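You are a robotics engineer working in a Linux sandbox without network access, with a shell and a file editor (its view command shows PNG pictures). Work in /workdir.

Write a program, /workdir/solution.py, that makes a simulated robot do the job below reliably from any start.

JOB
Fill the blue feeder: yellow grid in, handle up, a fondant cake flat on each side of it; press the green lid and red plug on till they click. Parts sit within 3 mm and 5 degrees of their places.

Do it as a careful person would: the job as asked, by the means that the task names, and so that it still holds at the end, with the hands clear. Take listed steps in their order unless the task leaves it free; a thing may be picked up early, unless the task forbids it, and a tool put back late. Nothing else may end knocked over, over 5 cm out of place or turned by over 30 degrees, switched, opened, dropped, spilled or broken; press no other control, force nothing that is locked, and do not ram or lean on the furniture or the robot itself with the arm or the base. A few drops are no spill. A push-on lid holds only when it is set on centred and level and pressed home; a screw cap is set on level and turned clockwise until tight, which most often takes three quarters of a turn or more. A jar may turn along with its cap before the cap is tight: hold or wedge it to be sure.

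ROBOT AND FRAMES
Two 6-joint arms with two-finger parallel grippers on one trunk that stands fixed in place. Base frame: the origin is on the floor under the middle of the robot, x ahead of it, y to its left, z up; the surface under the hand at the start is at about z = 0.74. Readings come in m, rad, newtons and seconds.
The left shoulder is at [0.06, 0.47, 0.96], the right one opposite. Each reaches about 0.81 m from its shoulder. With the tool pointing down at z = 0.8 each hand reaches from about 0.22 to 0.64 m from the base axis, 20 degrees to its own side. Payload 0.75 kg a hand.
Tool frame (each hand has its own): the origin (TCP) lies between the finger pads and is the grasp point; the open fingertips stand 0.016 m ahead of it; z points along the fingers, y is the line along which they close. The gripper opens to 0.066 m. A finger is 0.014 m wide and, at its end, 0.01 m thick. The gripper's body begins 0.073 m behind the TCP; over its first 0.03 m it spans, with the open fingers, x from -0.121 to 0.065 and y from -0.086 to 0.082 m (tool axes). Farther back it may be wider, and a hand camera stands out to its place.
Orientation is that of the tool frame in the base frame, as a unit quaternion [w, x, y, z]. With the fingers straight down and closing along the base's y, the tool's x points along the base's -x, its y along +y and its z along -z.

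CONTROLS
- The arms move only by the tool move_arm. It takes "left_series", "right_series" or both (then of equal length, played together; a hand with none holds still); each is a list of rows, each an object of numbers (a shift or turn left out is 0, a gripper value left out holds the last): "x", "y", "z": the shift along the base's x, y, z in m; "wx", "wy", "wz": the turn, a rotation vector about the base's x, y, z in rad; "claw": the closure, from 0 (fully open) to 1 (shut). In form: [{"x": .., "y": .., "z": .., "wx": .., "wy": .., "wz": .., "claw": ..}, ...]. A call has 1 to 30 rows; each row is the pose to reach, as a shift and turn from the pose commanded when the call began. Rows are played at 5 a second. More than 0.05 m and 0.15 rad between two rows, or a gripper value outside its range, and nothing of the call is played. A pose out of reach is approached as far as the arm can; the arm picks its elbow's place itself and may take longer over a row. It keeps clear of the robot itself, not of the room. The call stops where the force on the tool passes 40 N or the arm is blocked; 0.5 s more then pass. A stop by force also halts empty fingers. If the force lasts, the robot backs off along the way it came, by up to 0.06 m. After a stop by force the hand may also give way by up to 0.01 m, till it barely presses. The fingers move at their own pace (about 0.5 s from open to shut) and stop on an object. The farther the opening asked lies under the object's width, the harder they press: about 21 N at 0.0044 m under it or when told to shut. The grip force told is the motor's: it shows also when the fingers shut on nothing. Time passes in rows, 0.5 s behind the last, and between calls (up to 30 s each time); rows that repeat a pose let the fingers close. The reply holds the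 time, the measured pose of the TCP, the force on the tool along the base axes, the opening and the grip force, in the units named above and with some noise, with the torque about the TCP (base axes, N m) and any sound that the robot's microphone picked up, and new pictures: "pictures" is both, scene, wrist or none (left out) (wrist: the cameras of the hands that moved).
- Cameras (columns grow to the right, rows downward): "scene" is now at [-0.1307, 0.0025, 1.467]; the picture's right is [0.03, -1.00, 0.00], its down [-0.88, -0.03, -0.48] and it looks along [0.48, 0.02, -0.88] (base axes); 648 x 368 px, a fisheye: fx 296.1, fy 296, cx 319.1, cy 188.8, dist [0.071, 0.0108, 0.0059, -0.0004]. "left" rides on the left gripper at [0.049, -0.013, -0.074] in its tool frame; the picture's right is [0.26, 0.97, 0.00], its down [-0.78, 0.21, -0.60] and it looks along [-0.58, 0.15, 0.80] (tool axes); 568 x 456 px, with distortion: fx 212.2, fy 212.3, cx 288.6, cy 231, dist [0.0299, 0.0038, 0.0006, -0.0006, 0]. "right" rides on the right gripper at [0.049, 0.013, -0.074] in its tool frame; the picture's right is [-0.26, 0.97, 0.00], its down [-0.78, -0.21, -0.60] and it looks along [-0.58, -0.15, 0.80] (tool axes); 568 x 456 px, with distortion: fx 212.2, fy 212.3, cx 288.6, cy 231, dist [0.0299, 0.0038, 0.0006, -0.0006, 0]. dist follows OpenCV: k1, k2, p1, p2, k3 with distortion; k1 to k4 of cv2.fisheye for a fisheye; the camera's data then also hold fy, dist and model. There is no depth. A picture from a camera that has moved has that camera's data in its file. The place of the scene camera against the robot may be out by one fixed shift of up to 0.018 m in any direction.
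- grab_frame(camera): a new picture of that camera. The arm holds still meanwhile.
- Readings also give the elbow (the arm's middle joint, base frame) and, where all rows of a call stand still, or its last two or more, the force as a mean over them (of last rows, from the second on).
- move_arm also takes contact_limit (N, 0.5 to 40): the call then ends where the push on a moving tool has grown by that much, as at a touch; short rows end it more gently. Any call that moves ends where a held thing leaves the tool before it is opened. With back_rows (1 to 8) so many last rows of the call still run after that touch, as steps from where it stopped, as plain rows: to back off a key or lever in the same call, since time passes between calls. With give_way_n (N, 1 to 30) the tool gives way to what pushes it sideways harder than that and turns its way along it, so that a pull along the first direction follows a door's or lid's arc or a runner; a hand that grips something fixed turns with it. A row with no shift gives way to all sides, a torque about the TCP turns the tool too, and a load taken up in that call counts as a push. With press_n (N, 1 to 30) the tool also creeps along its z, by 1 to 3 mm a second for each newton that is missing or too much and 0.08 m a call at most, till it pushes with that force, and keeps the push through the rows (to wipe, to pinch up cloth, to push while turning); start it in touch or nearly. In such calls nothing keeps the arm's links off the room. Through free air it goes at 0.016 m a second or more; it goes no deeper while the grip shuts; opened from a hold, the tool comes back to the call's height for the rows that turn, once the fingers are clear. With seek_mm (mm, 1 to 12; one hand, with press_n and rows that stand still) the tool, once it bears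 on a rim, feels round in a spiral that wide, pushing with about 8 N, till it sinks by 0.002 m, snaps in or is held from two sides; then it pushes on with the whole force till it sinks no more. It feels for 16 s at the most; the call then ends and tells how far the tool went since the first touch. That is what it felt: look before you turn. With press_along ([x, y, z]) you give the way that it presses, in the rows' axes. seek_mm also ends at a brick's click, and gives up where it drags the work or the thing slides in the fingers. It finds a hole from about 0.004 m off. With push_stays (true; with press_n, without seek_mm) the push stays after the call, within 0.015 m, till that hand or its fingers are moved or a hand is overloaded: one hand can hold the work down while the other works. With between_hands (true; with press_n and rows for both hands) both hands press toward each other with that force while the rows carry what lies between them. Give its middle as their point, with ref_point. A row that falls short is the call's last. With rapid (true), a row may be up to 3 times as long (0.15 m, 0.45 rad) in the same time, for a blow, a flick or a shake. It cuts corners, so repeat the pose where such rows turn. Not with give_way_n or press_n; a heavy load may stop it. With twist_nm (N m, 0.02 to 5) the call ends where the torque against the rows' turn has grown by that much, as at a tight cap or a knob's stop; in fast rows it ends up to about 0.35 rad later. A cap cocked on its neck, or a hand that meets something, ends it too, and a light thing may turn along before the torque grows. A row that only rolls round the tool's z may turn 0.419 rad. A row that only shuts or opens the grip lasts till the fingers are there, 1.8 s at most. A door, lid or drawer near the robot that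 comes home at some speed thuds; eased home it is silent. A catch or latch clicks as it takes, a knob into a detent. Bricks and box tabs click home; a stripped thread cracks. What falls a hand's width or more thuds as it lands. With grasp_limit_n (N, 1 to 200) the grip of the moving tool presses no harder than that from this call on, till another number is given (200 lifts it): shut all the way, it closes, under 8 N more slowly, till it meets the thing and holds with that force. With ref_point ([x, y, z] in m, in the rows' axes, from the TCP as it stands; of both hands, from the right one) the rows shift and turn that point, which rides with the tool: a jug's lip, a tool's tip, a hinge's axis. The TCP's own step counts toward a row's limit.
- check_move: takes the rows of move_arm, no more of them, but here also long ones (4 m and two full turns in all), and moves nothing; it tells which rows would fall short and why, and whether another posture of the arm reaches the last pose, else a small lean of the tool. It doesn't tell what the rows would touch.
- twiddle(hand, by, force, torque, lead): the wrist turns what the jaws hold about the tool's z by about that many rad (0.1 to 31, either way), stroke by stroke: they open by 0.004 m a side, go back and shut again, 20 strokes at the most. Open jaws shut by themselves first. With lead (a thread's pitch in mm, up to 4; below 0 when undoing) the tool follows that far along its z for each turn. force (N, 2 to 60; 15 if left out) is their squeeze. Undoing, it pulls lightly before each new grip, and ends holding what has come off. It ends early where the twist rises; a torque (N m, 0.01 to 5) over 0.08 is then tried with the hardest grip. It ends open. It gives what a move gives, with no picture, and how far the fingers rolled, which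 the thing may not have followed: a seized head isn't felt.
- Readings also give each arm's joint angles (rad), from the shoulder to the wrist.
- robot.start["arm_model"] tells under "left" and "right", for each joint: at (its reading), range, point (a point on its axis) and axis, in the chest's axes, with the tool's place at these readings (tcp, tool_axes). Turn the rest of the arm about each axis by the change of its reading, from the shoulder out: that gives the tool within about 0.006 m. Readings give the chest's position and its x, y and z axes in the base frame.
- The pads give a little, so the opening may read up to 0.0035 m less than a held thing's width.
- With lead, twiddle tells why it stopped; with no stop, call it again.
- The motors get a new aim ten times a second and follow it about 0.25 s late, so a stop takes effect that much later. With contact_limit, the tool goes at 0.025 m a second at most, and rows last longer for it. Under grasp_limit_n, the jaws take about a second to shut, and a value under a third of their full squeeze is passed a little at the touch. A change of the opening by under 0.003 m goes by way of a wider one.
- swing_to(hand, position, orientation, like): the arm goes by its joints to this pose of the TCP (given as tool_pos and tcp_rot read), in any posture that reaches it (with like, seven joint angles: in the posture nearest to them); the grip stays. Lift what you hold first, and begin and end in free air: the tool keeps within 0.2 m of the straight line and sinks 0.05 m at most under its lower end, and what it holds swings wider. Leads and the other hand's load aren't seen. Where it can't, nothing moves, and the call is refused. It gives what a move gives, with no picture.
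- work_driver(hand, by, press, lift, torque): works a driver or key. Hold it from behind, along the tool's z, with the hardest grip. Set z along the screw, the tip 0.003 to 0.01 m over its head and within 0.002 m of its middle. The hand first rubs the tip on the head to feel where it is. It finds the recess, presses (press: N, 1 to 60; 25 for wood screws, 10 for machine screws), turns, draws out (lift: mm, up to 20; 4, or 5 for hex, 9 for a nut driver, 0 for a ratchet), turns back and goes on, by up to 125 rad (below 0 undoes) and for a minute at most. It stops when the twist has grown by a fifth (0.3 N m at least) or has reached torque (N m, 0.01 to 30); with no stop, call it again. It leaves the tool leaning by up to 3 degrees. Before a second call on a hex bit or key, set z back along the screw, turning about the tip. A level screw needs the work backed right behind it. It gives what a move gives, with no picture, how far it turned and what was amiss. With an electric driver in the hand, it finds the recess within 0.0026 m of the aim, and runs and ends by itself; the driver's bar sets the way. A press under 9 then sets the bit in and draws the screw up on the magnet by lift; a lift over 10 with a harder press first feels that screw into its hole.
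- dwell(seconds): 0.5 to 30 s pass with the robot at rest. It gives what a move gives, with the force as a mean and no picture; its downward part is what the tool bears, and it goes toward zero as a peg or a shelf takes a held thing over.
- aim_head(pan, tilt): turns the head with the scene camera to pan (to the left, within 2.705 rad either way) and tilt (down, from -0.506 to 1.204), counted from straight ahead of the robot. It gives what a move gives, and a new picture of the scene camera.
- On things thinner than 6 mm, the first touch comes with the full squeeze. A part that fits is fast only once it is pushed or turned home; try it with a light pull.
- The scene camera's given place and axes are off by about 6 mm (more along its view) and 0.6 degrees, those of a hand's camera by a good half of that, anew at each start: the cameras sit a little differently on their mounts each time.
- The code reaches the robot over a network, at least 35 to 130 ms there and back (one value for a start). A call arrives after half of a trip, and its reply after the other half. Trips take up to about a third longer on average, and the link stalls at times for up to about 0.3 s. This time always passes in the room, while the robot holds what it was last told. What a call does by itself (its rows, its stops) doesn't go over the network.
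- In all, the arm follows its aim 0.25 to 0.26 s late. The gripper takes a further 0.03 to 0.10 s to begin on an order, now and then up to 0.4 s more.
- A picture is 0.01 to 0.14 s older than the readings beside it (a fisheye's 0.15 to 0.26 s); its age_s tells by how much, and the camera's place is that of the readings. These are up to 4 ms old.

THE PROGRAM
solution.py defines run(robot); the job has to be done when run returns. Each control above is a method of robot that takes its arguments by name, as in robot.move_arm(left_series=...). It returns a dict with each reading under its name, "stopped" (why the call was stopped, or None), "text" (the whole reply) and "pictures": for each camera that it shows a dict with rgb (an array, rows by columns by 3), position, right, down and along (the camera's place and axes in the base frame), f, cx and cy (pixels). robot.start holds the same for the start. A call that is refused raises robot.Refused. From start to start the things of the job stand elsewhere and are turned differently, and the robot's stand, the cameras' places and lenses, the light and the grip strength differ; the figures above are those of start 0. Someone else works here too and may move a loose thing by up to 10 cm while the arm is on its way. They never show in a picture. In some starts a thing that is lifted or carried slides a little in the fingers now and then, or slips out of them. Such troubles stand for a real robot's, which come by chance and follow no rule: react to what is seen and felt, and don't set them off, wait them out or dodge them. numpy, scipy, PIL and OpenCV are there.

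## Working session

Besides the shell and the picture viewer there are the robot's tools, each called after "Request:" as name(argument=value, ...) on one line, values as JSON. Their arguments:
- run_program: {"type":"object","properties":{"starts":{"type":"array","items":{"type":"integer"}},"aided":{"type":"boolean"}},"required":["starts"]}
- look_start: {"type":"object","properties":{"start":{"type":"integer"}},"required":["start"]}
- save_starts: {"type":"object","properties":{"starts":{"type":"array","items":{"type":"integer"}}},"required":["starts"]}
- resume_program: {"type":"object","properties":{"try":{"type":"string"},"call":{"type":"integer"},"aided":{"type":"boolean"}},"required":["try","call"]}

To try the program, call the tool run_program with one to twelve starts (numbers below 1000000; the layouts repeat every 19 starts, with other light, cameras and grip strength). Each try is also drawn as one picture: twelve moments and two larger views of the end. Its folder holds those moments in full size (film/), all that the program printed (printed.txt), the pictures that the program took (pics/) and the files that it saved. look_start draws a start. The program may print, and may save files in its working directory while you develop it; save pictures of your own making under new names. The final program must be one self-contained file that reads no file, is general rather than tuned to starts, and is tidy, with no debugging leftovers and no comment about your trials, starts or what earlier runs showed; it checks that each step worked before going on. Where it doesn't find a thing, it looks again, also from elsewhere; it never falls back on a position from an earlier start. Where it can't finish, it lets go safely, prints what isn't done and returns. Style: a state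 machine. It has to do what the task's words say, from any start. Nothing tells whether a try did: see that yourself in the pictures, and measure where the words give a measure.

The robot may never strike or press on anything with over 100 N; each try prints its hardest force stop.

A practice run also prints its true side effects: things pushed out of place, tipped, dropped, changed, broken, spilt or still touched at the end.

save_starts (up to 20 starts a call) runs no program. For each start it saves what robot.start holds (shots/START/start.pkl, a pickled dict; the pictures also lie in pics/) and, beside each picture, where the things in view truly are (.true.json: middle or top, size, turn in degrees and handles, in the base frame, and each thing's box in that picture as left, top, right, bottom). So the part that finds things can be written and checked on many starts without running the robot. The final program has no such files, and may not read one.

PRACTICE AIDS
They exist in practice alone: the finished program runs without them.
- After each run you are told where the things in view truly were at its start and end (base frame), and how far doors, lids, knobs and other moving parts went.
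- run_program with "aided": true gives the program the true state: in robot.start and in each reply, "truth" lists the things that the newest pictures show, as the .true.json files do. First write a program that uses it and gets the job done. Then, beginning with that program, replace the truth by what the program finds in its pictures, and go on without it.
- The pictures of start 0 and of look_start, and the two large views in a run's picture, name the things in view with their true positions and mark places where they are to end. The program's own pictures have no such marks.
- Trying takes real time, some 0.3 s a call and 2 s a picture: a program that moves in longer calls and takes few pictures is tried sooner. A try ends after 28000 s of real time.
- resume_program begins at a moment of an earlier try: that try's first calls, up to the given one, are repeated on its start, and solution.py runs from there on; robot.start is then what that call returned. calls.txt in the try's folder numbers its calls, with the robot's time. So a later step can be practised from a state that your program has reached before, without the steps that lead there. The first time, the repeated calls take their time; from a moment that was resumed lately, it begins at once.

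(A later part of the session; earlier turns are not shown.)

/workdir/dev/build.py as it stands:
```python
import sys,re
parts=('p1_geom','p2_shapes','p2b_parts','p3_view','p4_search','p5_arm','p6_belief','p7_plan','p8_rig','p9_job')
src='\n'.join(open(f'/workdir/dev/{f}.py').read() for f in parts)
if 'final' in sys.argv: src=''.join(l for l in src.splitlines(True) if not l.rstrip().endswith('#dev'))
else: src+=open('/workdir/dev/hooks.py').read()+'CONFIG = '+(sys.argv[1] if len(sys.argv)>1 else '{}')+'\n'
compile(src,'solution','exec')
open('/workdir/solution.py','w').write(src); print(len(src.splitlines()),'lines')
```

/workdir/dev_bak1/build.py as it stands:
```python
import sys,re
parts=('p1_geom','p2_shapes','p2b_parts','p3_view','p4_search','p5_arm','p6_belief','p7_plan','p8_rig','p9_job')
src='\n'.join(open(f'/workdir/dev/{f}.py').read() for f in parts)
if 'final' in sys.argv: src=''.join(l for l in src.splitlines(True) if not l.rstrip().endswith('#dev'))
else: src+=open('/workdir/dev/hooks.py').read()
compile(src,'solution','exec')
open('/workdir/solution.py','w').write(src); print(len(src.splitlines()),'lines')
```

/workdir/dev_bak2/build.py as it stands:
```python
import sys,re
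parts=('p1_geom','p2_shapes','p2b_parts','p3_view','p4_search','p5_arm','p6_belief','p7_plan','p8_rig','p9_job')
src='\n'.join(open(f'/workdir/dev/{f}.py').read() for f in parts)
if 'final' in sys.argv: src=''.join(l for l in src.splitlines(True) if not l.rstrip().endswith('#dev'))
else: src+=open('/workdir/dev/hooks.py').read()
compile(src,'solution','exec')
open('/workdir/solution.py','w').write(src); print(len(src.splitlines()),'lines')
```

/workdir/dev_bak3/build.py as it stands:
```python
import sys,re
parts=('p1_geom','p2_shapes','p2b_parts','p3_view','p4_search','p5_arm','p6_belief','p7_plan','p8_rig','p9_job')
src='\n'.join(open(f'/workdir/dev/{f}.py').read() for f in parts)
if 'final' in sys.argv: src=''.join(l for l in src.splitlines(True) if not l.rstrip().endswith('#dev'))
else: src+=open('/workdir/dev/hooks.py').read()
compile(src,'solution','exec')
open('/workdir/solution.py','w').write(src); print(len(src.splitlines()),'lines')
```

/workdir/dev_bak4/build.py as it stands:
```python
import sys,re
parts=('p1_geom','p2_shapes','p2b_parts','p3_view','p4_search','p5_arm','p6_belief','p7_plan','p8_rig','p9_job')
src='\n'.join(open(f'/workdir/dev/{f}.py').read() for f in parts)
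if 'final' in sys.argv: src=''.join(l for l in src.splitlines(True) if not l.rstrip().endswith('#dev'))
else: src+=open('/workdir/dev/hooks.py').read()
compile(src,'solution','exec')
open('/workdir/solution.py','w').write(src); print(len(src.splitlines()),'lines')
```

```bash
cd /workdir; cat dev/p7_plan.py dev/p8_rig.py
```

```text
# ------------------------------------------------------------------ planning

Step = collections.namedtuple('Step', 'part host seats round grip_height grip_width entry drop tolerance')
CAKE_SEATS = [flat_pose(0, side * 31.5 * MM, 6.7 * MM) for side in (-1, 1)]
STEPS = (
    Step(GRID, FEEDER, [flat_pose(0, 0, 4 * MM)], False, 32 * MM, 4 * MM, 50 * MM, 0, (0.7, 0.7, 0.8)),
    *(Step(cake, FEEDER, CAKE_SEATS, False, 35 * MM, 42 * MM, 47.3 * MM, 22 * MM, (1.1, 0.7, 1.5)) for cake in CAKES),
    Step(LID, FEEDER, [flat_pose(0, 0, 46 * MM)], False, 21 * MM, 37 * MM, 8 * MM, 0, (0.8, 0.8, 0.8)),
    Step(PLUG, LID, [flat_pose(0, 0, 20 * MM)], True, 18 * MM, 30 * MM, 8 * MM, 0, (0.65, 0.65, 5.0)),
)
Plan = collections.namedtuple('Plan', 'cost side grip seat')
PLATFORM_EDGE, PLATFORM_TOP = 0.185, 0.835
BACK_OF_BENCH, BACK_HEIGHT = 0.68, 1.0
CLUTTER_HEIGHT = 0.022
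FOLDED = np.array([-0.2, 1.8])  # the shoulder and the elbow of an arm that is drawn in
TILTS = (0, 10, -10, *range(15, 70, 5), *range(-20, -70, -10))  # of a hand against the part that it grips


def hand_rotation(heading, tilt):
    """Fingers down, leaning by tilt toward the heading, with the camera behind them."""
    return turn(UP * heading) @ turn([0, -tilt, 0]) @ np.diag([-1.0, 1.0, -1.0])


def tilt_cost(degrees):
    """Leaning backward brings the long side of the gripper down, so that is the last resort."""
    return (degrees / 14) ** 2 + 40 * (degrees < -25)


def hand_balls(opening):
    """Balls (x, y, z, radius) that enclose a hand from a little behind its fingertips, in its frame."""
    half = opening / MM / 2
    chains = [((0, side * (half + 7), -20, 10), (0, side * (half + 14), -65, 18), 3) for side in (-1, 1)] + [
        ((-4, -68, -102, 20), (-4, 68, -102, 20), 5), ((42, 0, -100, 21), (-55, 0, -120, 25), 2),
        ((-98, 0, -115, 30), (-4, 0, -140, 42), 2), ((-4, 0, -175, 40), (-4, 0, -210, 40), 2)]
    return np.vstack([np.linspace(*chain) for chain in chains]) * MM


def finger_points(opening):
    """Points on the ends of the open fingers, in the hand's frame."""
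    half = opening / MM / 2
    return np.array([(x, side * (half + y), z) for side in (-1, 1) for x in (-7, 0, 7)
                     for y, z in ((0, 6), (2, 6), (4, 6), (6, 6), (8, 6), (10, 6), (12, -2), (14, -10))]) * MM


def moved_balls(place, balls):
    return np.c_[apply(place, balls[:, :3]), balls[:, 3]]


def gap_between(balls, others):
    return (np.linalg.norm(balls[:, None, :3] - others[:, :3], axis=2) - balls[:, 3:] - others[:, 3]).min()


class Planner:
    """Chooses grips, viewpoints and paths from what is believed of the scene."""

    def __init__(self, belief):
        self.belief, self.arms = belief, belief.arms

    def strain(self, side, joints):
        """How awkward a posture is; infinite if the arm can't work in it."""
        if joints is None:
            return np.inf
        arm = self.arms[side]
        stretch = np.linalg.norm(arm.wrist(arm.forward(joints)) - arm.shoulder)
        margin = min((joints - arm.limits[:, 0]).min(), (arm.limits[:, 1] - joints).min())
        if stretch > 0.598 or joints[4] < 0.22 or margin < 0.05:
            return np.inf
        excess = np.array([(stretch - 0.55) / 0.02, (0.6 - joints[4]) / 0.15, (0.3 - margin) / 0.1])
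        return (np.maximum(excess, 0) ** 2).sum() + 0.3 * joints[3] ** 2

    def balls(self, side, joints, opening=OPEN):
        """Balls round a hand, its forearm and what it holds."""
        arm, hand = self.arms[side], self.belief.hand_at(side, joints)
        forearm = np.linspace(arm.wrist(arm.forward(joints)), arm.elbow(joints), 6)[1:]
        groups = [moved_balls(hand, hand_balls(opening)), np.c_[forearm, np.full(5, 0.042)]]
        for name in self.belief.held_by(side):
            shape = SHAPES[name]
            base = [(x * shape.half_length, y * shape.half_width, 0, 0) for x in (-1, 0, 1) for y in (-1, 0, 1)]
            groups.append(moved_balls(hand @ self.belief.values[name], np.array(base)))
        return np.vstack(groups)

    def obstacles(self, without=()):
        """The parts that no hand holds, as (base frame to box frame, half sizes)."""
        return [(inverse(self.belief.place(name) @ pose(UP * SHAPES[name].height / 2)),
                 np.array([SHAPES[name].half_length, SHAPES[name].half_width, SHAPES[name].height / 2]))
                for name in self.belief.known() if self.belief.parents[name] not in SIDES and name not in without]

    @staticmethod
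    def gap(balls, obstacles, floor=TABLE):
        """The least distance from the balls to the obstacles, the table and the robot's own platform."""
        centres = balls[:, :3]
        gaps = [centres[:, 2] - floor, np.maximum(centres[:, 0] - PLATFORM_EDGE, centres[:, 2] - PLATFORM_TOP)]
        for to_box, half in obstacles:
            beyond = np.abs(apply(to_box, centres)) - half
            gaps.append(np.linalg.norm(np.maximum(beyond, 0), axis=1) + np.minimum(beyond.max(1), 0))
        return (np.min(gaps, axis=0) - balls[:, 3]).min()

    @staticmethod
    def overhang(balls):
        """How far the balls reach to the back of the bench, where tall things may stand."""
        return max(0.0, np.minimum(balls[:, 0] - BACK_OF_BENCH, BACK_HEIGHT - balls[:, 2]).max() + 0.03)

    def effort(self, side, hand, opening, obstacles, rise):
        """The cost of working with the hand at that pose and of coming down to it from above."""
        cost = max(self.strain(side, self.belief.joints_for(side, raised(hand, up))) for up in (0, rise))
        if np.isfinite(cost):
            balls = moved_balls(hand, hand_balls(opening))
            gap = self.gap(balls[[1, 2, *range(4, len(balls))]], obstacles)
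            cost += (max(0, 0.02 - gap) / 0.005) ** 2 + (self.overhang(balls) / 0.02) ** 2 if gap > 0 else np.inf
        return cost

    def pick_cost(self, step, side, grip, obstacles):
        hand = self.belief.place(step.part) @ grip
        cost = tilt_cost(-np.arcsin(grip[2, 0]) / DEG) + (hand[2, 1] / 0.2) ** 2
        cost += self.effort(side, hand, step.grip_width + 0.016, obstacles, 0.06)
        if np.isfinite(cost):
            tips = apply(hand, finger_points(step.grip_width + 0.012))
            cost += np.inf if (self.belief.heights(tips, step.part) > tips[:, 2]).any() else 0
        return cost

    def seat_cost(self, step, side, grip, seat, obstacles):
        hand = raised(self.belief.place(step.host) @ seat @ grip, step.drop)
        return self.effort(side, hand, step.grip_width, obstacles, step.entry + 0.03 - step.drop)

    def cost(self, step, plan):
        obstacles = self.obstacles([step.part])
        return (self.pick_cost(step, plan.side, plan.grip, obstacles)
                + self.seat_cost(step, plan.side, plan.grip, plan.seat, obstacles))

    def best_turn(self, step, side, grip, seat, obstacles):
        """Of the seat's equivalent turns, the easiest with this grip. Returns its cost and the turned seat."""
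        seats = [seat @ flat_pose(0, 0, 0, yaw * DEG) for yaw in range(0, 360, 20 if step.round else 180)]
        return min(((self.seat_cost(step, side, grip, seat, obstacles), seat) for seat in seats),
                   key=lambda option: option[0])

    def plan(self, step, seat):
        """The easiest way to take a part to a seat with one grip; its side is None if there is none."""
        obstacles = self.obstacles([step.part])
        headings = range(0, 360, 15 if step.part in (LID, PLUG) else 180)
        best = Plan(np.inf, None, None, None)
        for tilt, side in itertools.product(TILTS, SIDES):
            grips = [pose(UP * step.grip_height, hand_rotation(heading * DEG, tilt * DEG)) for heading in headings]
            picks = [self.pick_cost(step, side, grip, obstacles) for grip in grips if tilt_cost(tilt) < best.cost]
            for index in np.argsort(picks)[:1 if step.round else None]:
                if picks[index] < best.cost:
                    cost, turned = self.best_turn(step, side, grips[index], seat, obstacles)
                    if picks[index] + cost < best.cost:
                        best = Plan(picks[index] + cost, side, grips[index], turned)
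        return best

    def viewpoint(self, side, target, others):
        """Joints from which that hand's camera sees round the target, clear of the other arm's balls; or None."""
        centre, obstacles, options = target[:3, 3], self.obstacles(), []
        rim = apply(target, [(x, y, 0) for x in (-0.058, 0, 0.058) for y in (-0.066, 0, 0.066)])
        for distance, elevation, heading in itertools.product((0.22, 0.26, 0.3, 0.35), (32, 42, 52), range(0, 360, 15)):
            elevation, heading = elevation * DEG, heading * DEG
            eye = centre - distance * turn(UP * heading) @ [np.cos(elevation), 0, -np.sin(elevation)]
            rotation = hand_rotation(heading, 76 * DEG - elevation)
            joints = self.belief.joints_for(side, pose(eye - rotation @ self.belief.mounts[side][:3, 3], rotation))
            cost = 0.3 * self.strain(side, joints)
            if np.isfinite(cost):
                balls = self.balls(side, joints)
                room = min(gap_between(balls, others), self.gap(balls, obstacles, TABLE + CLUTTER_HEIGHT))
                if room > 0.035 and not self.overhang(balls):
                    lines = np.linspace(eye, rim, 20)[:-2, :, None]
                    hidden = (np.linalg.norm(lines - others[:, :3], axis=3) < others[:, 3]).any((0, 2)).mean()
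                    cost += (distance / 0.12) ** 2 + 8 * hidden + (max(0, 0.06 - room) / 0.015) ** 2
                    cost += np.cos(2 * (heading - yaw_of(target))) ** 2 + abs(elevation / DEG - 42) / 15
                    options.append((cost + (np.abs(joints - self.arms[side].joints).max() > 0.15), joints))
        return min(options, key=lambda option: option[0])[1] if options else None

    def lifted(self, side, path):
        """The path, lifted at the shoulder wherever it would come near something on the bench."""
        obstacles, shoulder, lifts = self.obstacles(), np.eye(6)[1], np.zeros(len(path))
        for index, joints in enumerate(path):
            while lifts[index] < 0.7:
                balls = self.balls(side, joints - shoulder * lifts[index])
                if self.gap(balls, obstacles, TABLE + CLUTTER_HEIGHT) > 0.022 and self.overhang(balls) < 0.015:
                    break
                lifts[index] += 0.015
        apart = np.abs(np.subtract.outer(np.arange(len(path)), np.arange(len(path))))
        lifts = (lifts - 0.025 * np.maximum(apart - 1, 0)).max(1)
        return [*(path - np.outer(lifts, shoulder)), path[-1]]

    def route(self, side, goal):
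        """A path in joints to the goal, swung outward or drawn in if the other arm is in the way; or None."""
        start, partner = self.arms[side].joints, self.balls(other(side), self.arms[other(side)].joints)

        def room(joints):
            return gap_between(self.balls(side, joints), partner)

        def detour(joints, kind):
            if kind == 3:
                return np.r_[joints[0], (joints[1:3] + FOLDED) / 2, joints[3:]]
            return joints - np.eye(6)[0] * np.clip(joints[0] + 0.3, 0, 0.35 * kind)

        if room(goal) < 0.025:
            return None
        needed = min(0.04, room(start) - 0.004, room(goal) - 0.004)
        for leave, arrive in sorted(itertools.product(range(4), repeat=2), key=sum):
            corners = [start, detour(start, leave), detour(goal, arrive), goal]
            legs = [np.linspace(a, b, int(np.ceil(np.abs(b - a).max() / 0.06)), endpoint=False)
                    for a, b in zip(corners, corners[1:])]
            path = self.lifted(side, np.vstack([*legs, goal]))
            if min(map(room, path)) > needed:
                return path
        return None

# ------------------------------------------------------------------ moving and looking

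class Trouble(Exception):
    """Something that makes the present try at a step pointless."""


class Rig:
    """Moves the arms by their joints, making up for friction, and keeps the belief up to date."""

    ROW = np.array([0.025, 0.09])  # the longest shift and turn of a row

    def __init__(self, robot):
        self.robot = robot
        self.arms = {side: Arm(side, robot.start) for side in SIDES}
        self.belief = Belief(self.arms)
        self.planner = Planner(self.belief)
        self.whites, self.views, self.calibrated, self.stirred = {}, {}, set(), set()
        self.clicks = 0
        self._take(robot.start)
        self.belief.set_scene_camera(self.views['scene'].read_pose)
        self.calibrate()

    def _take(self, reply):
        for side, arm in self.arms.items():
            before = arm.joints
            arm.read(reply)
            self.belief.doubt_arm(side, DRIFT * np.sqrt(np.abs(arm.joints - before).max()))
        self.views = {camera: View(picture, self.whites.get(camera))
                      for camera, picture in (reply.get('pictures') or {}).items()}
        self.whites.update({camera: view.white for camera, view in self.views.items()})
        self.clicks += bool(re.search('heard:.*(snap|click)', reply['text']))
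        return reply

    def calibrate(self):
        """Finds where the hand cameras sit, if that isn't known yet and the newest pictures show it."""
        for side in set(SIDES) & set(self.views) - self.calibrated:
            mount = calibrate_mount(self.views[side], side, self.arms[side].opening)
            trace('mount', side, mount is not None)  #dev
            if mount is not None:
                self.belief.set_mount(side, mount)
                self.calibrated.add(side)

    def aim_head(self, pan, tilt):
        self._take(self.robot.aim_head(pan=pan, tilt=tilt))
        self.belief.set_scene_camera(self.views['scene'].read_pose)
        return {'scene': self.views['scene']}

    # -- moving

    def _command(self, side, aims, slack=0.045):
        """Commands these joints, one row each."""
        arm = self.arms[side]
        origin = arm.forward(arm.joints + arm.play)
        self.stirred.add(side)
        for first in range(0, len(aims), 30):
            tools = [arm.forward(aim) for aim in aims[first:first + 30]]
            rows = [dict(zip(('x', 'y', 'z', 'wx', 'wy', 'wz'), map(float, difference(tool, origin))))
                    for tool in tools]
            stopped = self._take(self.robot.move_arm(**{side + '_series': rows}))['stopped']
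            origin = tools[-1]
            arm.play = aims[first:first + 30][-1] - arm.joints
            if stopped or np.linalg.norm(origin[:3, 3] - arm.forward(arm.joints)[:3, 3]) > slack:
                arm.play, arm.ways = arm.play * (not stopped), np.zeros(6)
                raise Trouble(stopped or f'the {side} arm fell short')

    def follow(self, side, path, pace=1.0):
        """Takes the arm through these readings of its joints, to within a few millimetres."""
        arm = self.arms[side]
        joints, play, aims = arm.joints, arm.play, []
        for goal in path:
            change = goal - joints
            lead = np.where(np.abs(change) > 1e-3, np.sign(change) * PLAY, play)
            step = difference(arm.forward(goal + lead), arm.forward(joints + play))
            count = np.ceil(max(*np.linalg.norm(step.reshape(2, 3), axis=1) / self.ROW / pace,
                                np.abs(change).max() / 0.12, 1))
            aims += list(np.linspace(joints + play, goal + lead, int(count) + 1)[1:])
            joints, play = goal, lead
        last = aims[-2] if len(aims) > 1 else arm.joints + arm.play
        self._command(side, aims[:-1] + [0.25 * last + 0.75 * aims[-1], aims[-1]])
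        arm.play, arm.ways = play, np.sign(play)

    def joints_for(self, side, hand):
        joints = self.belief.joints_for(side, hand)
        if joints is None:
            raise Trouble(f'a pose is out of reach of the {side} hand')
        return joints

    def glide(self, side, hand):
        """Takes the hand to a pose along a straight line."""
        start = self.belief.place(side)
        step = difference(hand, start)
        parts = np.linspace(0, 1, 2 + int(np.linalg.norm(step[:3]) / 0.02))[1:]
        self.follow(side, [self.joints_for(side, nudged(start, step * part)) for part in parts], 0.5)

    def rise(self, side, height):
        """Lifts the hand: straight up if the arm reaches there, else by the shoulder."""
        above = raised(self.belief.place(side), height)
        if self.belief.joints_for(side, above) is None:
            self.follow(side, [self.arms[side].joints - np.eye(6)[1] * height / 0.6], 0.5)
        else:
            self.glide(side, above)

    def steer(self, side, name, goal, tolerance):
        """Lowers a hand, or the part that it holds, onto a pose in short steps, till it is there or bears on something.

        The wrist makes up for the way the shoulder and the elbow stick and slip.
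        """
        arm, commanded, clicks = self.arms[side], self.belief.place(name)[2, 3], self.clicks
        steps = []  #dev
        for _ in range(30):
            here, hand = self.belief.place(name), self.belief.place(side)
            miss, off = difference(goal, here), misfit(here, goal, tolerance)
            steps.append(f'{off:.1f}/{-miss[2] / MM:.0f}')  #dev
            down = min(-miss[2], 4 * MM) * (-miss[2] > 1.5 * MM and off < 2.5)
            if (not down and off < 1) or commanded < here[2, 3] - 18 * MM or self.clicks > clicks:
                break
            change = self.joints_for(side, raised(hand, -down)) - self.joints_for(side, hand)
            change[3:] += 0.75 * np.linalg.solve(arm.slopes(here)[[0, 1, 5], 3:], miss[[0, 1, 5]])
            ways = np.sign(change) * (np.abs(change) > 1e-3)
            kick, arm.ways = PLAY * np.repeat([0.7, 0.45], 3) * (ways - arm.ways), ways
            self._command(side, [arm.joints + arm.play + change + kick])
            commanded -= down
        trace('   steer', *steps, show(difference(self.belief.place(name), goal)))  #dev

    def bring(self, side, name, goal, tolerance):
        """Brings a hand, or the part that it holds, to a pose from above."""
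        for _ in range(2):
            miss = difference(goal, self.belief.place(name))
            if sideways(miss) > 3 * MM or leaning(miss) > 1.8 * DEG or miss[2] > 2.5 * MM:
                height = np.clip(-miss[2] - 10 * MM, 9 * MM, None)
                self.glide(side, raised(goal, height) @ inverse(self.belief.place(name)) @ self.belief.place(side))
        self.steer(side, name, goal, tolerance)

    def parking(self, side):
        sign = 1 if side == 'left' else -1
        return self.joints_for(side, pose((0.36, 0.55 * sign, 0.98), hand_rotation(-sign * 30 * DEG, 0)))

    def travel(self, side, goal):
        """Goes round the parts and the other arm to a posture; the other arm makes way if it must."""
        path = self.planner.route(side, goal)
        aside = self.planner.route(other(side), self.parking(other(side))) if path is None else None
        if aside is not None:
            self.follow(other(side), aside)
            path = self.planner.route(side, goal)
        if path is None:
            raise Trouble('the arms are in each other\'s way')
        self.follow(side, path)

    def park(self, side):
        if np.abs(self.parking(side) - self.arms[side].joints).max() > 0.15:
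            self.travel(side, self.parking(side))

    def set_opening(self, side, opening):
        if abs(opening - self.arms[side].opening) > 1 * MM:
            self._take(self.robot.move_arm(**{side + '_series': [{'claw': float(np.clip(1 - opening / OPEN, 0, 1))}]}))

    def bear_down(self, side, force):
        """Pushes straight down by commanding the joints as far ahead as that force bends them."""
        arm = self.arms[side]
        bend = -force * arm.slopes(self.belief.place(side))[2] / STIFFNESS
        shares = *np.linspace(0, 1, 9)[1:], 1, 1, 1
        self._command(side, [arm.joints + arm.play + bend * share for share in shares], slack=np.inf)
        trace('   press', force, LOG[-1][2][side + '_contact_force'], LOG[-1][2][side + '_tool_pos'])  #dev

    def ease_off(self, side, lift=0.0):
        """Takes the push off all joints, and then turns the shoulder alone up by lift, which drags nothing along."""
        arm = self.arms[side]
        easing = np.linspace(arm.joints + arm.play, arm.joints, 7)[1:]
        lifting = [arm.joints - np.eye(6)[1] * angle for angle in np.arange(0, lift, 0.015)]
        self._command(side, [*easing, *lifting], slack=np.inf)
        arm.ways = np.zeros(6)

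    # -- looking

    def snap(self, cameras):
        """Takes new pictures with these cameras, the arms at rest."""
        hands = [camera for camera in cameras if camera in SIDES]
        which = 'wrist' if 'scene' not in cameras else 'both' if hands else 'scene'
        rows = {side + '_series': [{'z': 0.0}] for side in hands or SIDES[:1]}
        self._take(self.robot.move_arm(**rows, pictures=which))
        self.belief.loosen('scene', variances(0.1, 0.01))
        for side in SIDES:
            self.belief.doubt_arm(side, BACKLASH * (1 if side in self.stirred else 0.15))
        self.stirred.clear()
        return {camera: self.views[camera] for camera in cameras}

    def look(self, cameras, *names):
        """Brings the parts up to date from new pictures. Returns those that no camera saw."""
        unseen = self.belief.observe(self.snap(cameras), names)
        overlay(self, cameras, names)  #dev
        return unseen
```

```bash
cd /workdir; python3 dev/build.py; cat dev/tr.sh; ls runs
```

```text
1916 lines
#!/bin/bash
# brief trace of a run
grep -E "DROP|TROUBLE|TEXT|FINAL|searched|plan |Traceback|Error|== (mend|set_down|give_up|inspect)" /workdir/runs/$1/trace.txt | cut -c1-${2:-200}
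002_start1
003_start0
004_start0
004_start11
005_start0
006_start0
007_start0
008_start0
009_start20
009_start21
009_start22
010_start0
011_start20
012_start20
013_start20
014_start20
015_start20
016_start22
017_start21
018_start27
018_start29
018_start34
019_start27
020_start38
021_start41
021_start43
021_start44
```

Request:
run_program(starts=[62,75,57,58,61,64], aided=true)

```text
start 62: the program ran to its end; ended at 416 s after 238 calls; force stops 0; side effects: none; picture: runs/022_start62/film.png
truly, at the start (base frame, m): fondant feeder middle [0.478, 0.01, 0.767], turned -98.0 degrees; bee grid middle [0.492, 0.149, 0.762], turned -90.0 degrees; fondant cake middle [0.557, 0.333, 0.759], turned 92.0 degrees; fondant cake middle [0.458, 0.385, 0.759], turned 77.0 degrees; feeder lid middle [0.447, -0.153, 0.754], turned -92.0 degrees; vent plug middle [0.588, -0.132, 0.751], turned 100.0 degrees; kitchen scale middle [0.44, -0.385, 0.749], turned -90.0 degrees; kitchen scale tare button middle [0.364, -0.44, 0.759], slid to -0.0 (shut 0.0, open 0.002); marker pen middle [0.63, 0.08, 0.749], turned -82.0 degrees
truly, at the end (base frame, m): fondant feeder middle [0.474, 0.012, 0.767], turned -99.0 degrees; feeder lid middle [0.474, 0.012, 0.8], turned -99.0 degrees; vent plug middle [0.474, 0.012, 0.817], turned 122.0 degrees; kitchen scale tare button middle [0.364, -0.44, 0.759], slid to -0.0 (shut 0.0, open 0.002); kitchen scale middle [0.44, -0.385, 0.749], turned -90.0 degrees; wire bow middle [0.648, 0.65, 0.75], turned -90.0 degrees
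truly, parts that move: kitchen scale tare button slides from 0 (shut) to 2 (open) mm: -0 at the start, -0 to -0 on the way, -0 at the end; opened carton front flap turns from 0 (shut) to 150 (open) degrees: -0 at the start, -0 to -0 on the way, -0 at the end; opened carton left flap turns from 0 (shut) to 150 (open) degrees: -0 at the start, -0 to -0 on the way, -0 at the end
The feeder is filled and shut.
t 416.0  grid [-0.2 -0.9 1.0 -0.0 -0.1 0.2] TRUE -0.8 -1.1 z767 yaw1 feeder [474, 12, 767];  second cake [-1.2 -1.7 -0.3 0.0 -0.2 -0.8] TRUE -1.6 -2.4 z766 yaw0 feeder [474, 12, 767];  second cake [0.7 0.8 -0.4 0.1 -0.1 -0.5] TRUE 0.1 -0.1 z766 yaw0 feeder [474, 12, 767];  first cake [1.8 -7.2 -0.1 0.0 -0.0 0.2] TRUE 1.2 -7.8 z766 yaw1 feeder [474, 12, 767];  first cake [-1.2 0.2 -0.3 0.0 -0.1 -1.0] TRUE -1.1 -0.1 z766 yaw0 feeder [474, 12, 767];  lid [0.3 -0.1 0.5 -0.2 -0.2 0.0] TRUE 0.0 0.0 z800 yaw0 feeder [475, 12, 767];  plug [0.2 -0.2 -1.0 -0.1 -0.2 0.0] TRUE 0.0 0.0 z817 yaw41 feeder [474, 12, 800]

start 75: the program ran to its end; ended at 501 s after 292 calls; force stops 0; side effects: none; picture: runs/022_start75/film.png
truly, at the start (base frame, m): fondant feeder middle [0.527, 0.041, 0.767], turned -91.0 degrees; bee grid middle [0.537, 0.226, 0.762], turned 178.0 degrees; fondant cake middle [0.406, 0.268, 0.759], turned -109.0 degrees; fondant cake middle [0.549, 0.363, 0.759], turned 85.0 degrees; feeder lid middle [0.482, -0.099, 0.754], turned -92.0 degrees; vent plug middle [0.473, -0.208, 0.751], turned 14.0 degrees; kitchen scale middle [0.49, -0.335, 0.749], turned -90.0 degrees; kitchen scale tare button middle [0.414, -0.39, 0.759], slid to -0.0 (shut 0.0, open 0.002)
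truly, at the end (base frame, m): fondant feeder middle [0.525, 0.042, 0.767], turned -91.0 degrees; feeder lid middle [0.525, 0.042, 0.8], turned -90.0 degrees; vent plug middle [0.525, 0.042, 0.817], turned -34.0 degrees; kitchen scale middle [0.49, -0.335, 0.749], turned -90.0 degrees; wire bow middle [0.698, 0.7, 0.75], turned -90.0 degrees
truly, parts that move: kitchen scale tare button slides from 0 (shut) to 2 (open) mm: -0 at the start, -0 to -0 on the way, -0 at the end; opened carton front flap turns from 0 (shut) to 150 (open) degrees: -0 at the start, -0 to -0 on the way, -0 at the end; opened carton left flap turns from 0 (shut) to 150 (open) degrees: -0 at the start, -0 to -0 on the way, -0 at the end
lower: the grid has caught on the feeder
reach: the plug isn't where it was
The feeder is filled and shut.
t 500.8  grid [-0.6 0.3 0.9 -0.6 -0.1 -0.2] TRUE -1.0 -0.0 z767 yaw-1 feeder [525, 42, 767];  first cake [1.7 1.0 -0.4 0.1 -0.0 -0.3] TRUE 1.0 0.5 z766 yaw-1 feeder [525, 42, 767];  first cake [1.2 0.1 -0.2 0.0 -0.1 0.0] TRUE 1.0 -0.5 z766 yaw0 feeder [525, 42, 767];  second cake [0.9 0.1 -0.1 -0.0 -0.0 -0.4] TRUE -1.0 0.5 z766 yaw-1 feeder [525, 42, 767];  lid [0.5 0.0 0.6 0.1 -0.3 0.2] TRUE 0.0 0.0 z800 yaw0 feeder [525, 42, 767];  plug [0.1 -0.2 -0.9 0.1 -0.2 -0.0] TRUE 0.0 0.0 z817 yaw56 feeder [525, 42, 800]

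start 57: the program ran to its end; ended at 400 s after 212 calls; force stops 0; side effects: none; picture: runs/022_start57/film.png
truly, at the start (base frame, m): fondant feeder middle [0.339, 0.064, 0.767], turned -94.0 degrees; bee grid middle [0.319, 0.212, 0.762], turned -97.0 degrees; fondant cake middle [0.406, 0.47, 0.759], turned 162.0 degrees; fondant cake middle [0.329, 0.319, 0.759], turned 171.0 degrees; feeder lid middle [0.335, -0.087, 0.754], turned -100.0 degrees; vent plug middle [0.354, -0.201, 0.751], turned 70.0 degrees; marker pen middle [0.53, 0.13, 0.749], turned -82.0 degrees; silicone spatula middle [0.56, 0.36, 0.746], turned -86.0 degrees; top wax paper sheet middle [0.614, -0.193, 0.741]; middle wax paper sheet middle [0.613, -0.195, 0.741]; bottom wax paper sheet middle [0.612, -0.197, 0.74]; kitchen scale middle [0.34, -0.335, 0.749], turned -90.0 degrees; opened carton front flap middle [0.788, 0.117, 0.985], turned to -0.0 degrees (shut 0.0, open 150.0)
truly, at the end (base frame, m): fondant feeder middle [0.339, 0.065, 0.767], turned -94.0 degrees; feeder lid middle [0.339, 0.065, 0.8], turned -94.0 degrees; vent plug middle [0.339, 0.065, 0.817], turned -125.0 degrees; kitchen scale tare button middle [0.264, -0.39, 0.759], slid to -0.0 (shut 0.0, open 0.002); wire bow middle [0.548, 0.7, 0.75], turned -90.0 degrees; kitchen scale middle [0.34, -0.335, 0.749], turned -90.0 degrees; silicone spatula middle [0.56, 0.36, 0.746], turned -86.0 degrees
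truly, parts that move: opened carton front flap turns from 0 (shut) to 150 (open) degrees: -0 at the start, -0 to -0 on the way, -0 at the end; opened carton left flap turns from 0 (shut) to 150 (open) degrees: -0 at the start, -0 to -0 on the way, -0 at the end; kitchen scale tare button slides from 0 (shut) to 2 (open) mm: -0 at the start, -0 to -0 on the way, -0 at the end
The feeder is filled and shut.
t 399.6  grid [1.4 0.7 0.9 -0.3 0.1 -0.1] TRUE 0.9 1.1 z767 yaw0 feeder [339, 65, 767];  first cake [0.1 0.1 0.0 0.0 -0.0 0.1] TRUE 1.2 0.5 z766 yaw0 feeder [339, 65, 767];  second cake [-0.9 -0.3 -0.1 0.0 -0.0 -0.0] TRUE -0.2 -0.4 z766 yaw0 feeder [339, 65, 767];  lid [0.4 0.1 0.7 -0.3 -0.3 0.1] TRUE 0.0 0.0 z800 yaw0 feeder [339, 65, 767];  plug [-0.0 -0.2 -1.0 0.1 -0.0 0.0] TRUE 0.0 0.0 z817 yaw-30 feeder [339, 65, 800]

start 58: the program ran to its end; ended at 417 s after 230 calls; force stops 0; side effects: none; picture: runs/022_start58/film.png
truly, at the start (base frame, m): fondant feeder middle [0.481, 0.055, 0.767], turned -95.0 degrees; bee grid middle [0.448, 0.248, 0.762], turned -108.0 degrees; fondant cake middle [0.39, 0.396, 0.759], turned -61.0 degrees; fondant cake middle [0.543, 0.419, 0.759], turned 89.0 degrees; feeder lid middle [0.476, -0.091, 0.754], turned -88.0 degrees; vent plug middle [0.394, -0.201, 0.751], turned -49.0 degrees; silicone spatula middle [0.66, 0.36, 0.746], turned -86.0 degrees; marker pen middle [0.63, 0.13, 0.749], turned -82.0 degrees; kitchen scale middle [0.44, -0.335, 0.749], turned -90.0 degrees
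truly, at the end (base frame, m): fondant feeder middle [0.48, 0.053, 0.767], turned -95.0 degrees; feeder lid middle [0.48, 0.053, 0.8], turned -95.0 degrees; vent plug middle [0.48, 0.053, 0.817], turned 177.0 degrees; kitchen scale tare button middle [0.364, -0.39, 0.759], slid to -0.0 (shut 0.0, open 0.002); kitchen scale middle [0.44, -0.335, 0.749], turned -90.0 degrees; wire bow middle [0.648, 0.7, 0.75], turned -90.0 degrees
truly, parts that move: kitchen scale tare button slides from 0 (shut) to 2 (open) mm: -0 at the start, -0 to -0 on the way, -0 at the end; opened carton front flap turns from 0 (shut) to 150 (open) degrees: -0 at the start, -0 to -0 on the way, -0 at the end; opened carton left flap turns from 0 (shut) to 150 (open) degrees: -0 at the start, -0 to -0 on the way, -0 at the end
The feeder is filled and shut.
t 416.6  grid [0.1 -0.9 0.7 0.2 -0.1 0.0] TRUE 0.1 -1.0 z767 yaw0 feeder [481, 55, 767];  second cake [-3.5 0.7 -0.1 0.0 0.1 -0.0] TRUE -4.9 1.2 z766 yaw0 feeder [481, 54, 767];  second cake [-1.2 1.2 -0.0 0.0 0.0 -0.2] TRUE -0.9 1.5 z766 yaw0 feeder [481, 54, 767];  first cake [0.4 -0.1 -0.1 0.0 0.1 -0.2] TRUE 0.7 0.4 z766 yaw0 feeder [481, 54, 767];  lid [0.1 0.1 0.6 -0.3 -0.2 0.1] TRUE 0.0 0.0 z800 yaw0 feeder [481, 54, 767];  plug [-0.2 0.2 -0.8 -0.2 0.0 0.0] TRUE 0.0 0.0 z817 yaw-88 feeder [480, 53, 800]

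start 61: the program ran to its end; ended at 378 s after 207 calls; force stops 0; side effects: none; picture: runs/022_start61/film.png
truly, at the start (base frame, m): fondant feeder middle [0.419, 0.012, 0.767], turned -93.0 degrees; bee grid middle [0.523, 0.155, 0.762], turned -90.0 degrees; fondant cake middle [0.42, 0.362, 0.759], turned 105.0 degrees; fondant cake middle [0.562, 0.28, 0.759], turned 105.0 degrees; feeder lid middle [0.464, -0.129, 0.754], turned -90.0 degrees; vent plug middle [0.427, -0.232, 0.751], turned -2.0 degrees
truly, at the end (base frame, m): fondant feeder middle [0.417, 0.014, 0.767], turned -94.0 degrees; feeder lid middle [0.417, 0.014, 0.8], turned -93.0 degrees; vent plug middle [0.417, 0.014, 0.817], turned 161.0 degrees; kitchen scale tare button middle [0.364, -0.44, 0.759], slid to -0.0 (shut 0.0, open 0.002); kitchen scale middle [0.44, -0.385, 0.749], turned -90.0 degrees; wire bow middle [0.648, 0.65, 0.75], turned -90.0 degrees
truly, parts that move: kitchen scale tare button slides from 0 (shut) to 2 (open) mm: -0 at the start, -0 to -0 on the way, -0 at the end; opened carton front flap turns from 0 (shut) to 150 (open) degrees: -0 at the start, -0 to -0 on the way, -0 at the end; opened carton left flap turns from 0 (shut) to 150 (open) degrees: -0 at the start, -0 to -0 on the way, -0 at the end
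The feeder is filled and shut.
t 377.5  grid [0.1 0.4 0.5 0.2 0.1 -0.3] TRUE 1.0 0.1 z767 yaw0 feeder [417, 14, 767];  first cake [-0.4 0.0 -0.2 0.0 0.1 0.2] TRUE -0.2 0.6 z766 yaw1 feeder [417, 14, 767];  second cake [0.7 -0.2 -0.2 0.1 0.1 -0.3] TRUE 1.2 0.5 z766 yaw0 feeder [417, 14, 767];  lid [0.4 0.2 0.7 -0.3 -0.4 0.3] TRUE 0.0 0.0 z800 yaw1 feeder [417, 14, 767];  plug [-0.1 0.2 -0.9 -0.0 0.0 0.0] TRUE 0.0 0.0 z817 yaw75 feeder [417, 14, 800]

start 64: the program ran to its end; ended at 444 s after 227 calls; force stops 0; side effects: none; picture: runs/022_start64/film.png
truly, at the start (base frame, m): fondant feeder middle [0.438, 0.093, 0.767], turned -94.0 degrees; bee grid middle [0.52, 0.274, 0.762], turned -99.0 degrees; fondant cake middle [0.374, 0.357, 0.759], turned 3.0 degrees; fondant cake middle [0.517, 0.387, 0.759], turned 10.0 degrees; feeder lid middle [0.432, -0.049, 0.754], turned -92.0 degrees; vent plug middle [0.412, -0.159, 0.751], turned 69.0 degrees; kitchen scale middle [0.44, -0.285, 0.749], turned -90.0 degrees; kitchen scale tare button middle [0.364, -0.34, 0.759], slid to -0.0 (shut 0.0, open 0.002); marker pen middle [0.63, 0.18, 0.749], turned -82.0 degrees; silicone spatula middle [0.66, 0.41, 0.746], turned -86.0 degrees; bottom wax paper sheet middle [0.712, -0.147, 0.74]; middle wax paper sheet middle [0.713, -0.145, 0.741]; top wax paper sheet middle [0.714, -0.143, 0.741]
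truly, at the end (base frame, m): fondant feeder middle [0.438, 0.091, 0.767], turned -94.0 degrees; feeder lid middle [0.438, 0.091, 0.8], turned -94.0 degrees; vent plug middle [0.438, 0.091, 0.817], turned -27.0 degrees; kitchen scale tare button middle [0.364, -0.34, 0.759], slid to -0.0 (shut 0.0, open 0.002); kitchen scale middle [0.44, -0.285, 0.749], turned -90.0 degrees; wire bow middle [0.648, 0.75, 0.75], turned -90.0 degrees; silicone spatula middle [0.66, 0.41, 0.746], turned -86.0 degrees
truly, parts that move: kitchen scale tare button slides from 0 (shut) to 2 (open) mm: -0 at the start, -0 to -0 on the way, -0 at the end; opened carton front flap turns from 0 (shut) to 150 (open) degrees: -0 at the start, -0 to -0 on the way, -0 at the end; opened carton left flap turns from 0 (shut) to 150 (open) degrees: -0 at the start, -0 to -0 on the way, -0 at the end
approach: the second cake isn't where it was
The feeder is filled and shut.
t 444.2  grid [0.1 0.6 0.4 -0.4 -0.1 -0.1] TRUE -0.1 1.0 z767 yaw0 feeder [438, 92, 767];  first cake [0.2 -0.9 -0.2 0.0 0.1 -0.1] TRUE 1.2 -0.5 z766 yaw0 feeder [438, 92, 767];  second cake [-0.6 -0.1 -0.3 0.0 -0.2 0.0] TRUE -0.2 -0.4 z766 yaw0 feeder [438, 92, 767];  lid [-0.3 0.1 0.5 -0.4 -0.1 -0.4] TRUE 0.0 0.0 z800 yaw0 feeder [438, 92, 767];  plug [0.1 0.0 -0.7 0.3 0.1 -0.0] TRUE 0.0 0.0 z817 yaw68 feeder [438, 91, 800]
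```

```bash
cd /workdir; grep -n -B22 "TRUE 1.2 -7.8" runs/022_start62/trace.txt | cut -c1-230; echo; grep -n -B28 -A25 "grid has caught" runs/022_start75/trace.txt | cut -c1-230
```

```text
85-114    see l:firs 0.83/98/0
86-114    in hand [0.2 0.2 -0.8 -0.1 -0.5 -0.0]
87-114 == carry first cake
88-116    see r:feed 0.93/256/4  s:feed 0.91/173/2  l:feed -
89-120    see l:firs 0.73/94/0  r:firs 0.89/110/2  r:feed 0.93/211/2  s:firs 0.73/70/0  s:feed 0.88/110/4  l:feed 0.85/97/1
90-120    offset [3.8 3.8 64.3 3.1 -1.3 -0.7] in hand [0.1 0.3 -0.8 -0.2 -0.7 0.0] TRUE 3.5 2.7 z830 yaw0 feeder [474, 12, 767]
91-120 == align first cake
92-122    steer 0.5/2 0.6/1 [-0.8 -0.4 1.0 0.1 -0.0 -0.1]
93-123    see l:firs 0.73/95/0  r:firs 0.88/114/0  r:feed 0.94/203/1  s:firs 0.77/53/0  s:feed 0.90/106/1  l:feed 0.84/93/1
94-123    offset [-0.6 0.8 54.6 0.0 0.1 -0.0] in hand [0.1 0.3 -0.8 -0.2 -0.7 0.1] TRUE -0.2 1.1 z820 yaw0 feeder [474, 12, 767]
95-123 == lower_cake first cake
96-134    steer 1.1/29 0.8/29 2.0/26 1.7/26 0.7/20 1.0/15 0.2/12 1.0/11 1.7/5 2.3/2 2.8/1 0.7/-0 [0.4 -0.4 -0.1 -0.4 -0.8 0.1]
97-135    see l:firs 0.73/62/1  r:firs 0.51/71/2  r:feed 0.94/200/3  s:firs 0.73/19/-1  s:feed 0.90/111/4  l:feed 0.73/78/2
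98-135    offset [-0.3 -0.9 25.8 -0.8 0.3 0.4] in hand [0.2 0.3 -0.8 -0.3 -0.7 0.1] TRUE 0.1 -0.9 z791 yaw1 feeder [474, 12, 767]
99-135    tips 4.1 off 1.42
100-137    steer 1.4/0 2.3/-0 0.7/-0 [0.4 0.5 -0.1 -0.0 -0.7 0.1]
101-138    see l:firs 0.75/59/1  r:firs 0.79/74/1  r:feed 0.92/200/1  s:firs 0.73/21/-1  s:feed 0.92/111/3  l:feed 0.86/84/2
102-138    offset [0.8 -0.6 26.1 -0.9 -0.1 -0.2] in hand [0.1 0.3 -0.7 -0.3 -0.7 0.1] TRUE 1.1 -0.7 z792 yaw0 feeder [474, 12, 767]
103-138    tips 4.4 off 1.15
104-138 == release first cake
105-140 == check first cake
106-141    see r:feed 0.90/246/4  r:firs 0.80/62/8  s:feed 0.86/124/2  s:firs 0.83/48/0  l:feed 0.87/130/1  l:firs 0.93/67/2
107:141 FINAL offset first cake [1.8 -7.2 -0.1 0.0 -0.0 0.2] TRUE 1.2 -7.8 z766 yaw1 feeder [474, 12, 767]

16- 11    see 
17- 11    searched ['left'] missing [] 
18- 11 plan grid left 23.5 tilt 30
19- 11 == approach grid
20- 14    see l:grid 0.97/359/22
21- 14 == reach grid
22- 16    see l:grid 0.98/415/6
23- 25    steer 2.0/31 0.5/29 0.2/24 0.5/21 0.2/17 0.6/14 0.2/9 0.9/7 0.3/2 0.4/-0 [0.4 0.4 -0.3 -0.4 0.8 -0.1]
24- 26    see l:grid 0.91/394/1
25- 26    grip error [0.5 0.5 -0.2 -0.4 1.0 0.0]
26- 26 == grasp grid
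27- 27    width 0.003
28- 29    see l:grid 0.91/400/0
29- 29    in hand [-0.4 -0.2 -0.5 0.4 -1.1 0.1]
30- 29 == carry grid
31- 32    see r:feed 0.94/459/6  s:feed 0.96/322/1  l:feed 0.88/70/6
32- 35    see l:grid 0.95/393/1  r:grid 0.89/144/11  r:feed 0.88/262/4  s:grid 0.69/124/1  s:feed 0.93/141/0  l:feed 0.77/39/11
33- 35    offset [-5.6 -1.5 70.9 2.6 0.5 -0.4] in hand [-0.4 -0.1 -0.4 0.6 -1.1 -0.0] TRUE -5.9 -3.1 z836 yaw0 feeder [527, 41, 767]
34- 35 == align grid
35- 40    steer 3.5/7 1.4/7 1.7/4 0.5/2 0.9/0 [-0.2 -0.6 0.5 -0.3 -0.2 -0.3]
36- 41    see l:grid 0.92/379/1  r:grid 0.95/163/0  r:feed 0.92/271/2  s:grid 0.73/131/0  s:feed 0.94/105/0  l:feed 0.82/51/28
37- 41    offset [0.3 0.5 58.0 -0.2 -0.0 -0.0] in hand [-0.3 -0.1 -0.4 0.7 -1.1 -0.0] TRUE -0.0 1.0 z822 yaw0 feeder [527, 41, 767]
38- 41 == lower grid
39- 47    steer 0.8/18 0.5/18 2.1/17 1.8/13 0.9/7 0.2/5 0.7/0 [-0.2 0.3 0.4 -0.1 -0.4 0.2]
40- 48    see l:grid 0.89/301/0  r:grid 0.83/44/0  r:feed 0.95/274/1  s:grid 0.47/60/-1  s:feed 0.85/133/1  l:feed 0.85/213/16
41- 48    offset [1.1 0.8 37.4 -0.2 0.2 0.1] in hand [-0.3 -0.1 -0.5 0.6 -1.1 0.0] TRUE 1.0 1.0 z803 yaw1 feeder [527, 41, 767]
42- 50    see l:grid 0.67/189/0  r:grid 0.75/34/0  r:feed 0.95/272/6  s:grid 0.60/25/-1  s:feed 0.94/158/1  l:feed 0.87/151/1
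43- 50    offset [-0.5 -0.8 6.6 -0.9 0.8 0.1] in hand [-0.0 -0.1 -0.6 0.8 -1.0 -0.1] TRUE -1.0 -1.0 z772 yaw0 feeder [530, 40, 767]
44: 50 TROUBLE the grid has caught on the feeder
45- 50 == recover grid
46- 52    see l:grid 0.93/383/0
47- 52 == carry grid
48- 54    see r:feed 0.89/363/15  s:feed 0.95/201/8  l:feed 0.67/24/-1
49- 56    see l:grid 0.93/387/0  r:grid 0.83/126/12  r:feed 0.91/279/3  s:grid 0.66/118/4  s:feed 0.92/159/4  l:feed 0.84/44/5
50- 56    offset [-1.3 -1.1 76.3 -0.3 0.5 0.1] in hand [-0.4 -0.1 -0.4 0.7 -1.1 -0.0] TRUE -2.0 -2.0 z842 yaw0 feeder [526, 42, 767]
51- 56 == align grid
52- 61    steer 2.4/19 1.5/15 1.5/10 0.6/8 0.9/3 0.3/1 [0.1 0.1 0.9 0.1 -0.3 -0.2]
53- 62    see l:grid 0.91/386/1  r:grid 0.94/149/5  r:feed 0.90/273/4  s:grid 0.45/90/-1  s:feed 0.94/112/3  l:feed 0.81/69/6
54- 62    offset [0.2 -0.4 57.3 -0.3 -0.2 -0.1] in hand [-0.4 -0.1 -0.5 0.7 -1.1 -0.0] TRUE -1.0 -1.0 z823 yaw0 feeder [526, 42, 767]
55- 62 == lower grid
56- 66    steer 0.5/17 0.3/12 1.3/9 1.1/5 0.6/1 [-0.4 -0.0 1.1 0.0 -0.2 0.1]
57- 67    see l:grid 0.89/300/0  r:grid 0.78/43/1  r:feed 0.85/261/3  s:grid 0.39/62/-1  s:feed 0.94/138/7  l:feed 0.87/202/4
58- 67    offset [0.4 0.6 40.0 -0.1 -0.3 0.1] in hand [-0.3 -0.1 -0.5 0.7 -1.1 -0.0] TRUE 0.0 0.0 z806 yaw0 feeder [526, 42, 767]
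59- 69    see l:grid 0.60/164/1  r:grid 0.86/54/1  r:feed 0.95/277/3  s:grid 0.71/22/-1  s:feed 0.93/167/1  l:feed 0.75/114/9
60- 69    offset [-0.4 0.9 0.7 -0.7 0.1 -0.1] in hand [-0.2 -0.0 -0.5 0.0 -1.0 0.2] TRUE -1.0 -0.0 z767 yaw-1 feeder [525, 42, 767]
61- 69 == release grid
62- 71 == check grid
63- 72    see r:feed 0.95/304/3  r:grid 0.92/90/1  s:feed 0.90/177/0  s:grid 0.71/58/0  l:feed 0.83/188/4  l:grid 0.85/306/3
64- 72 FINAL offset grid [-0.6 0.3 0.9 -0.6 -0.1 -0.2] TRUE -1.0 -0.0 z767 yaw-1 feeder [525, 42, 767]
65- 72 == choose grid
66- 72 plan first cake left 3.6 tilt 20
67- 72 == approach first cake
68- 76    see l:firs 0.85/94/2
69- 76 == reach first cake
```

```bash
cd /workdir; grep -n -B12 -A14 "plug isn't where" runs/022_start75/trace.txt | cut -c1-230; echo; grep -n -B22 "TRUE -4.9" runs/022_start58/trace.txt | cut -c1-230
```

```text
167-239    TEXT heard: snap
168-239    press 16 [-1.6, 0.0, 26.0] [0.5304, 0.0308, 0.8194]
169-240 == release lid
170-242 == check lid
171-243    see l:feed 0.94/76/1  l:lid 0.88/296/1  s:feed 0.89/71/0  s:lid 0.85/180/2  r:feed -  r:lid 0.81/134/2
172-243 FINAL offset lid [0.5 0.0 0.6 0.1 -0.3 0.2] TRUE 0.0 0.0 z800 yaw0 feeder [525, 42, 767]
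173-243 == choose lid
174-243 plan plug right 8.8 tilt 40
175-243 == approach plug
176-247    see r:plug 0.89/70/3
177-247 == reach plug
178-249    see r:plug 0.00/0/-1  r!:plug 0.00/0/-1  r:plug 0.00/0/-1
179:249 TROUBLE the plug isn't where it was
180-249 == recover plug
181-250 == choose plug
182-251    see 
183-251    searched ['left', 'right', 'scene'] missing [] EST [ 489. -136.  751.] tilt 0 TRUE [(484, -137, 751, 0)]
184-251 plan plug right 9.0 tilt 40
185-251 == approach plug
186-255    see r:plug 0.90/74/1
187-255 == reach plug
188-257    see r:plug 0.88/86/2
189-260    steer 1.6/9 1.9/6 0.4/1 [0.3 0.4 1.4 -0.2 0.3 -0.0]
190-261    see r:plug 0.82/71/0
191-261    grip error [0.3 0.2 1.1 -0.1 0.3 0.0]
192-261 == grasp plug
193-262    width 0.0282

50- 72    see l:seco 0.78/77/1
51- 72    grip error [0.1 -0.9 -0.1 -0.5 0.4 0.0]
52- 72 == grasp second cake
53- 73    width 0.0413
54- 75    see l:seco 0.76/68/1
55- 75    in hand [-1.5 0.0 -0.3 0.4 -1.6 -0.2]
56- 75 == carry second cake
57- 77    see r:feed 0.92/298/11  s:feed 0.89/172/1  l:feed -
58- 79    see l:seco 0.73/63/0  r:seco 0.83/105/1  r:feed 0.87/254/2  s:seco 0.78/78/0  s:feed 0.92/125/1  l:feed 0.92/113/3
59- 79    offset [1.2 -0.1 71.3 -0.4 -0.6 -0.1] in hand [-1.3 -0.1 -0.6 0.3 -1.0 -0.4] TRUE 0.3 -0.4 z836 yaw0 feeder [481, 55, 767]
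60- 79 == align second cake
61- 84    steer 0.9/17 0.5/13 0.3/10 0.8/7 0.2/3 0.3/-1 [0.4 0.1 -1.5 0.2 -0.4 0.2]
62- 85    see l:seco 0.74/65/0  r:seco 0.79/114/0  r:feed 0.91/255/2  s:seco 0.73/48/0  s:feed 0.91/114/1  l:feed 0.91/104/2
63- 85    offset [0.2 -0.6 52.2 -0.4 -0.2 0.1] in hand [-1.3 -0.1 -0.6 0.3 -1.0 -0.4] TRUE -0.7 -0.4 z817 yaw0 feeder [481, 55, 767]
64- 85 == lower_cake second cake
65- 93    steer 0.9/28 0.3/25 0.4/22 1.3/18 0.8/13 0.8/10 0.3/6 0.2/2 0.9/-2 [-0.4 0.6 -1.7 -0.0 -0.3 0.1]
66- 94    see l:seco 0.84/73/2  r:seco 0.57/48/1  r:feed 0.91/240/1  s:seco 0.45/11/-1  s:feed 0.88/95/1  l:feed 0.94/162/0
67- 94    offset [0.6 0.6 21.6 -0.2 0.0 0.1] in hand [-1.2 -0.1 -0.7 0.2 -0.9 -0.3] TRUE 0.2 0.6 z787 yaw0 feeder [481, 55, 767]
68- 94    tips 1.6 off 1.0
69- 94 == release second cake
70- 96 == check second cake
71- 97    see r:feed 0.93/286/3  r:seco 0.68/46/5  s:feed 0.91/144/1  s:seco 0.86/46/0  l:feed 0.93/267/0  l:seco 0.73/77/3
72: 97 FINAL offset second cake [-3.5 0.7 -0.1 0.0 0.1 -0.0] TRUE -4.9 1.2 z766 yaw0 feeder [481, 54, 767]
```

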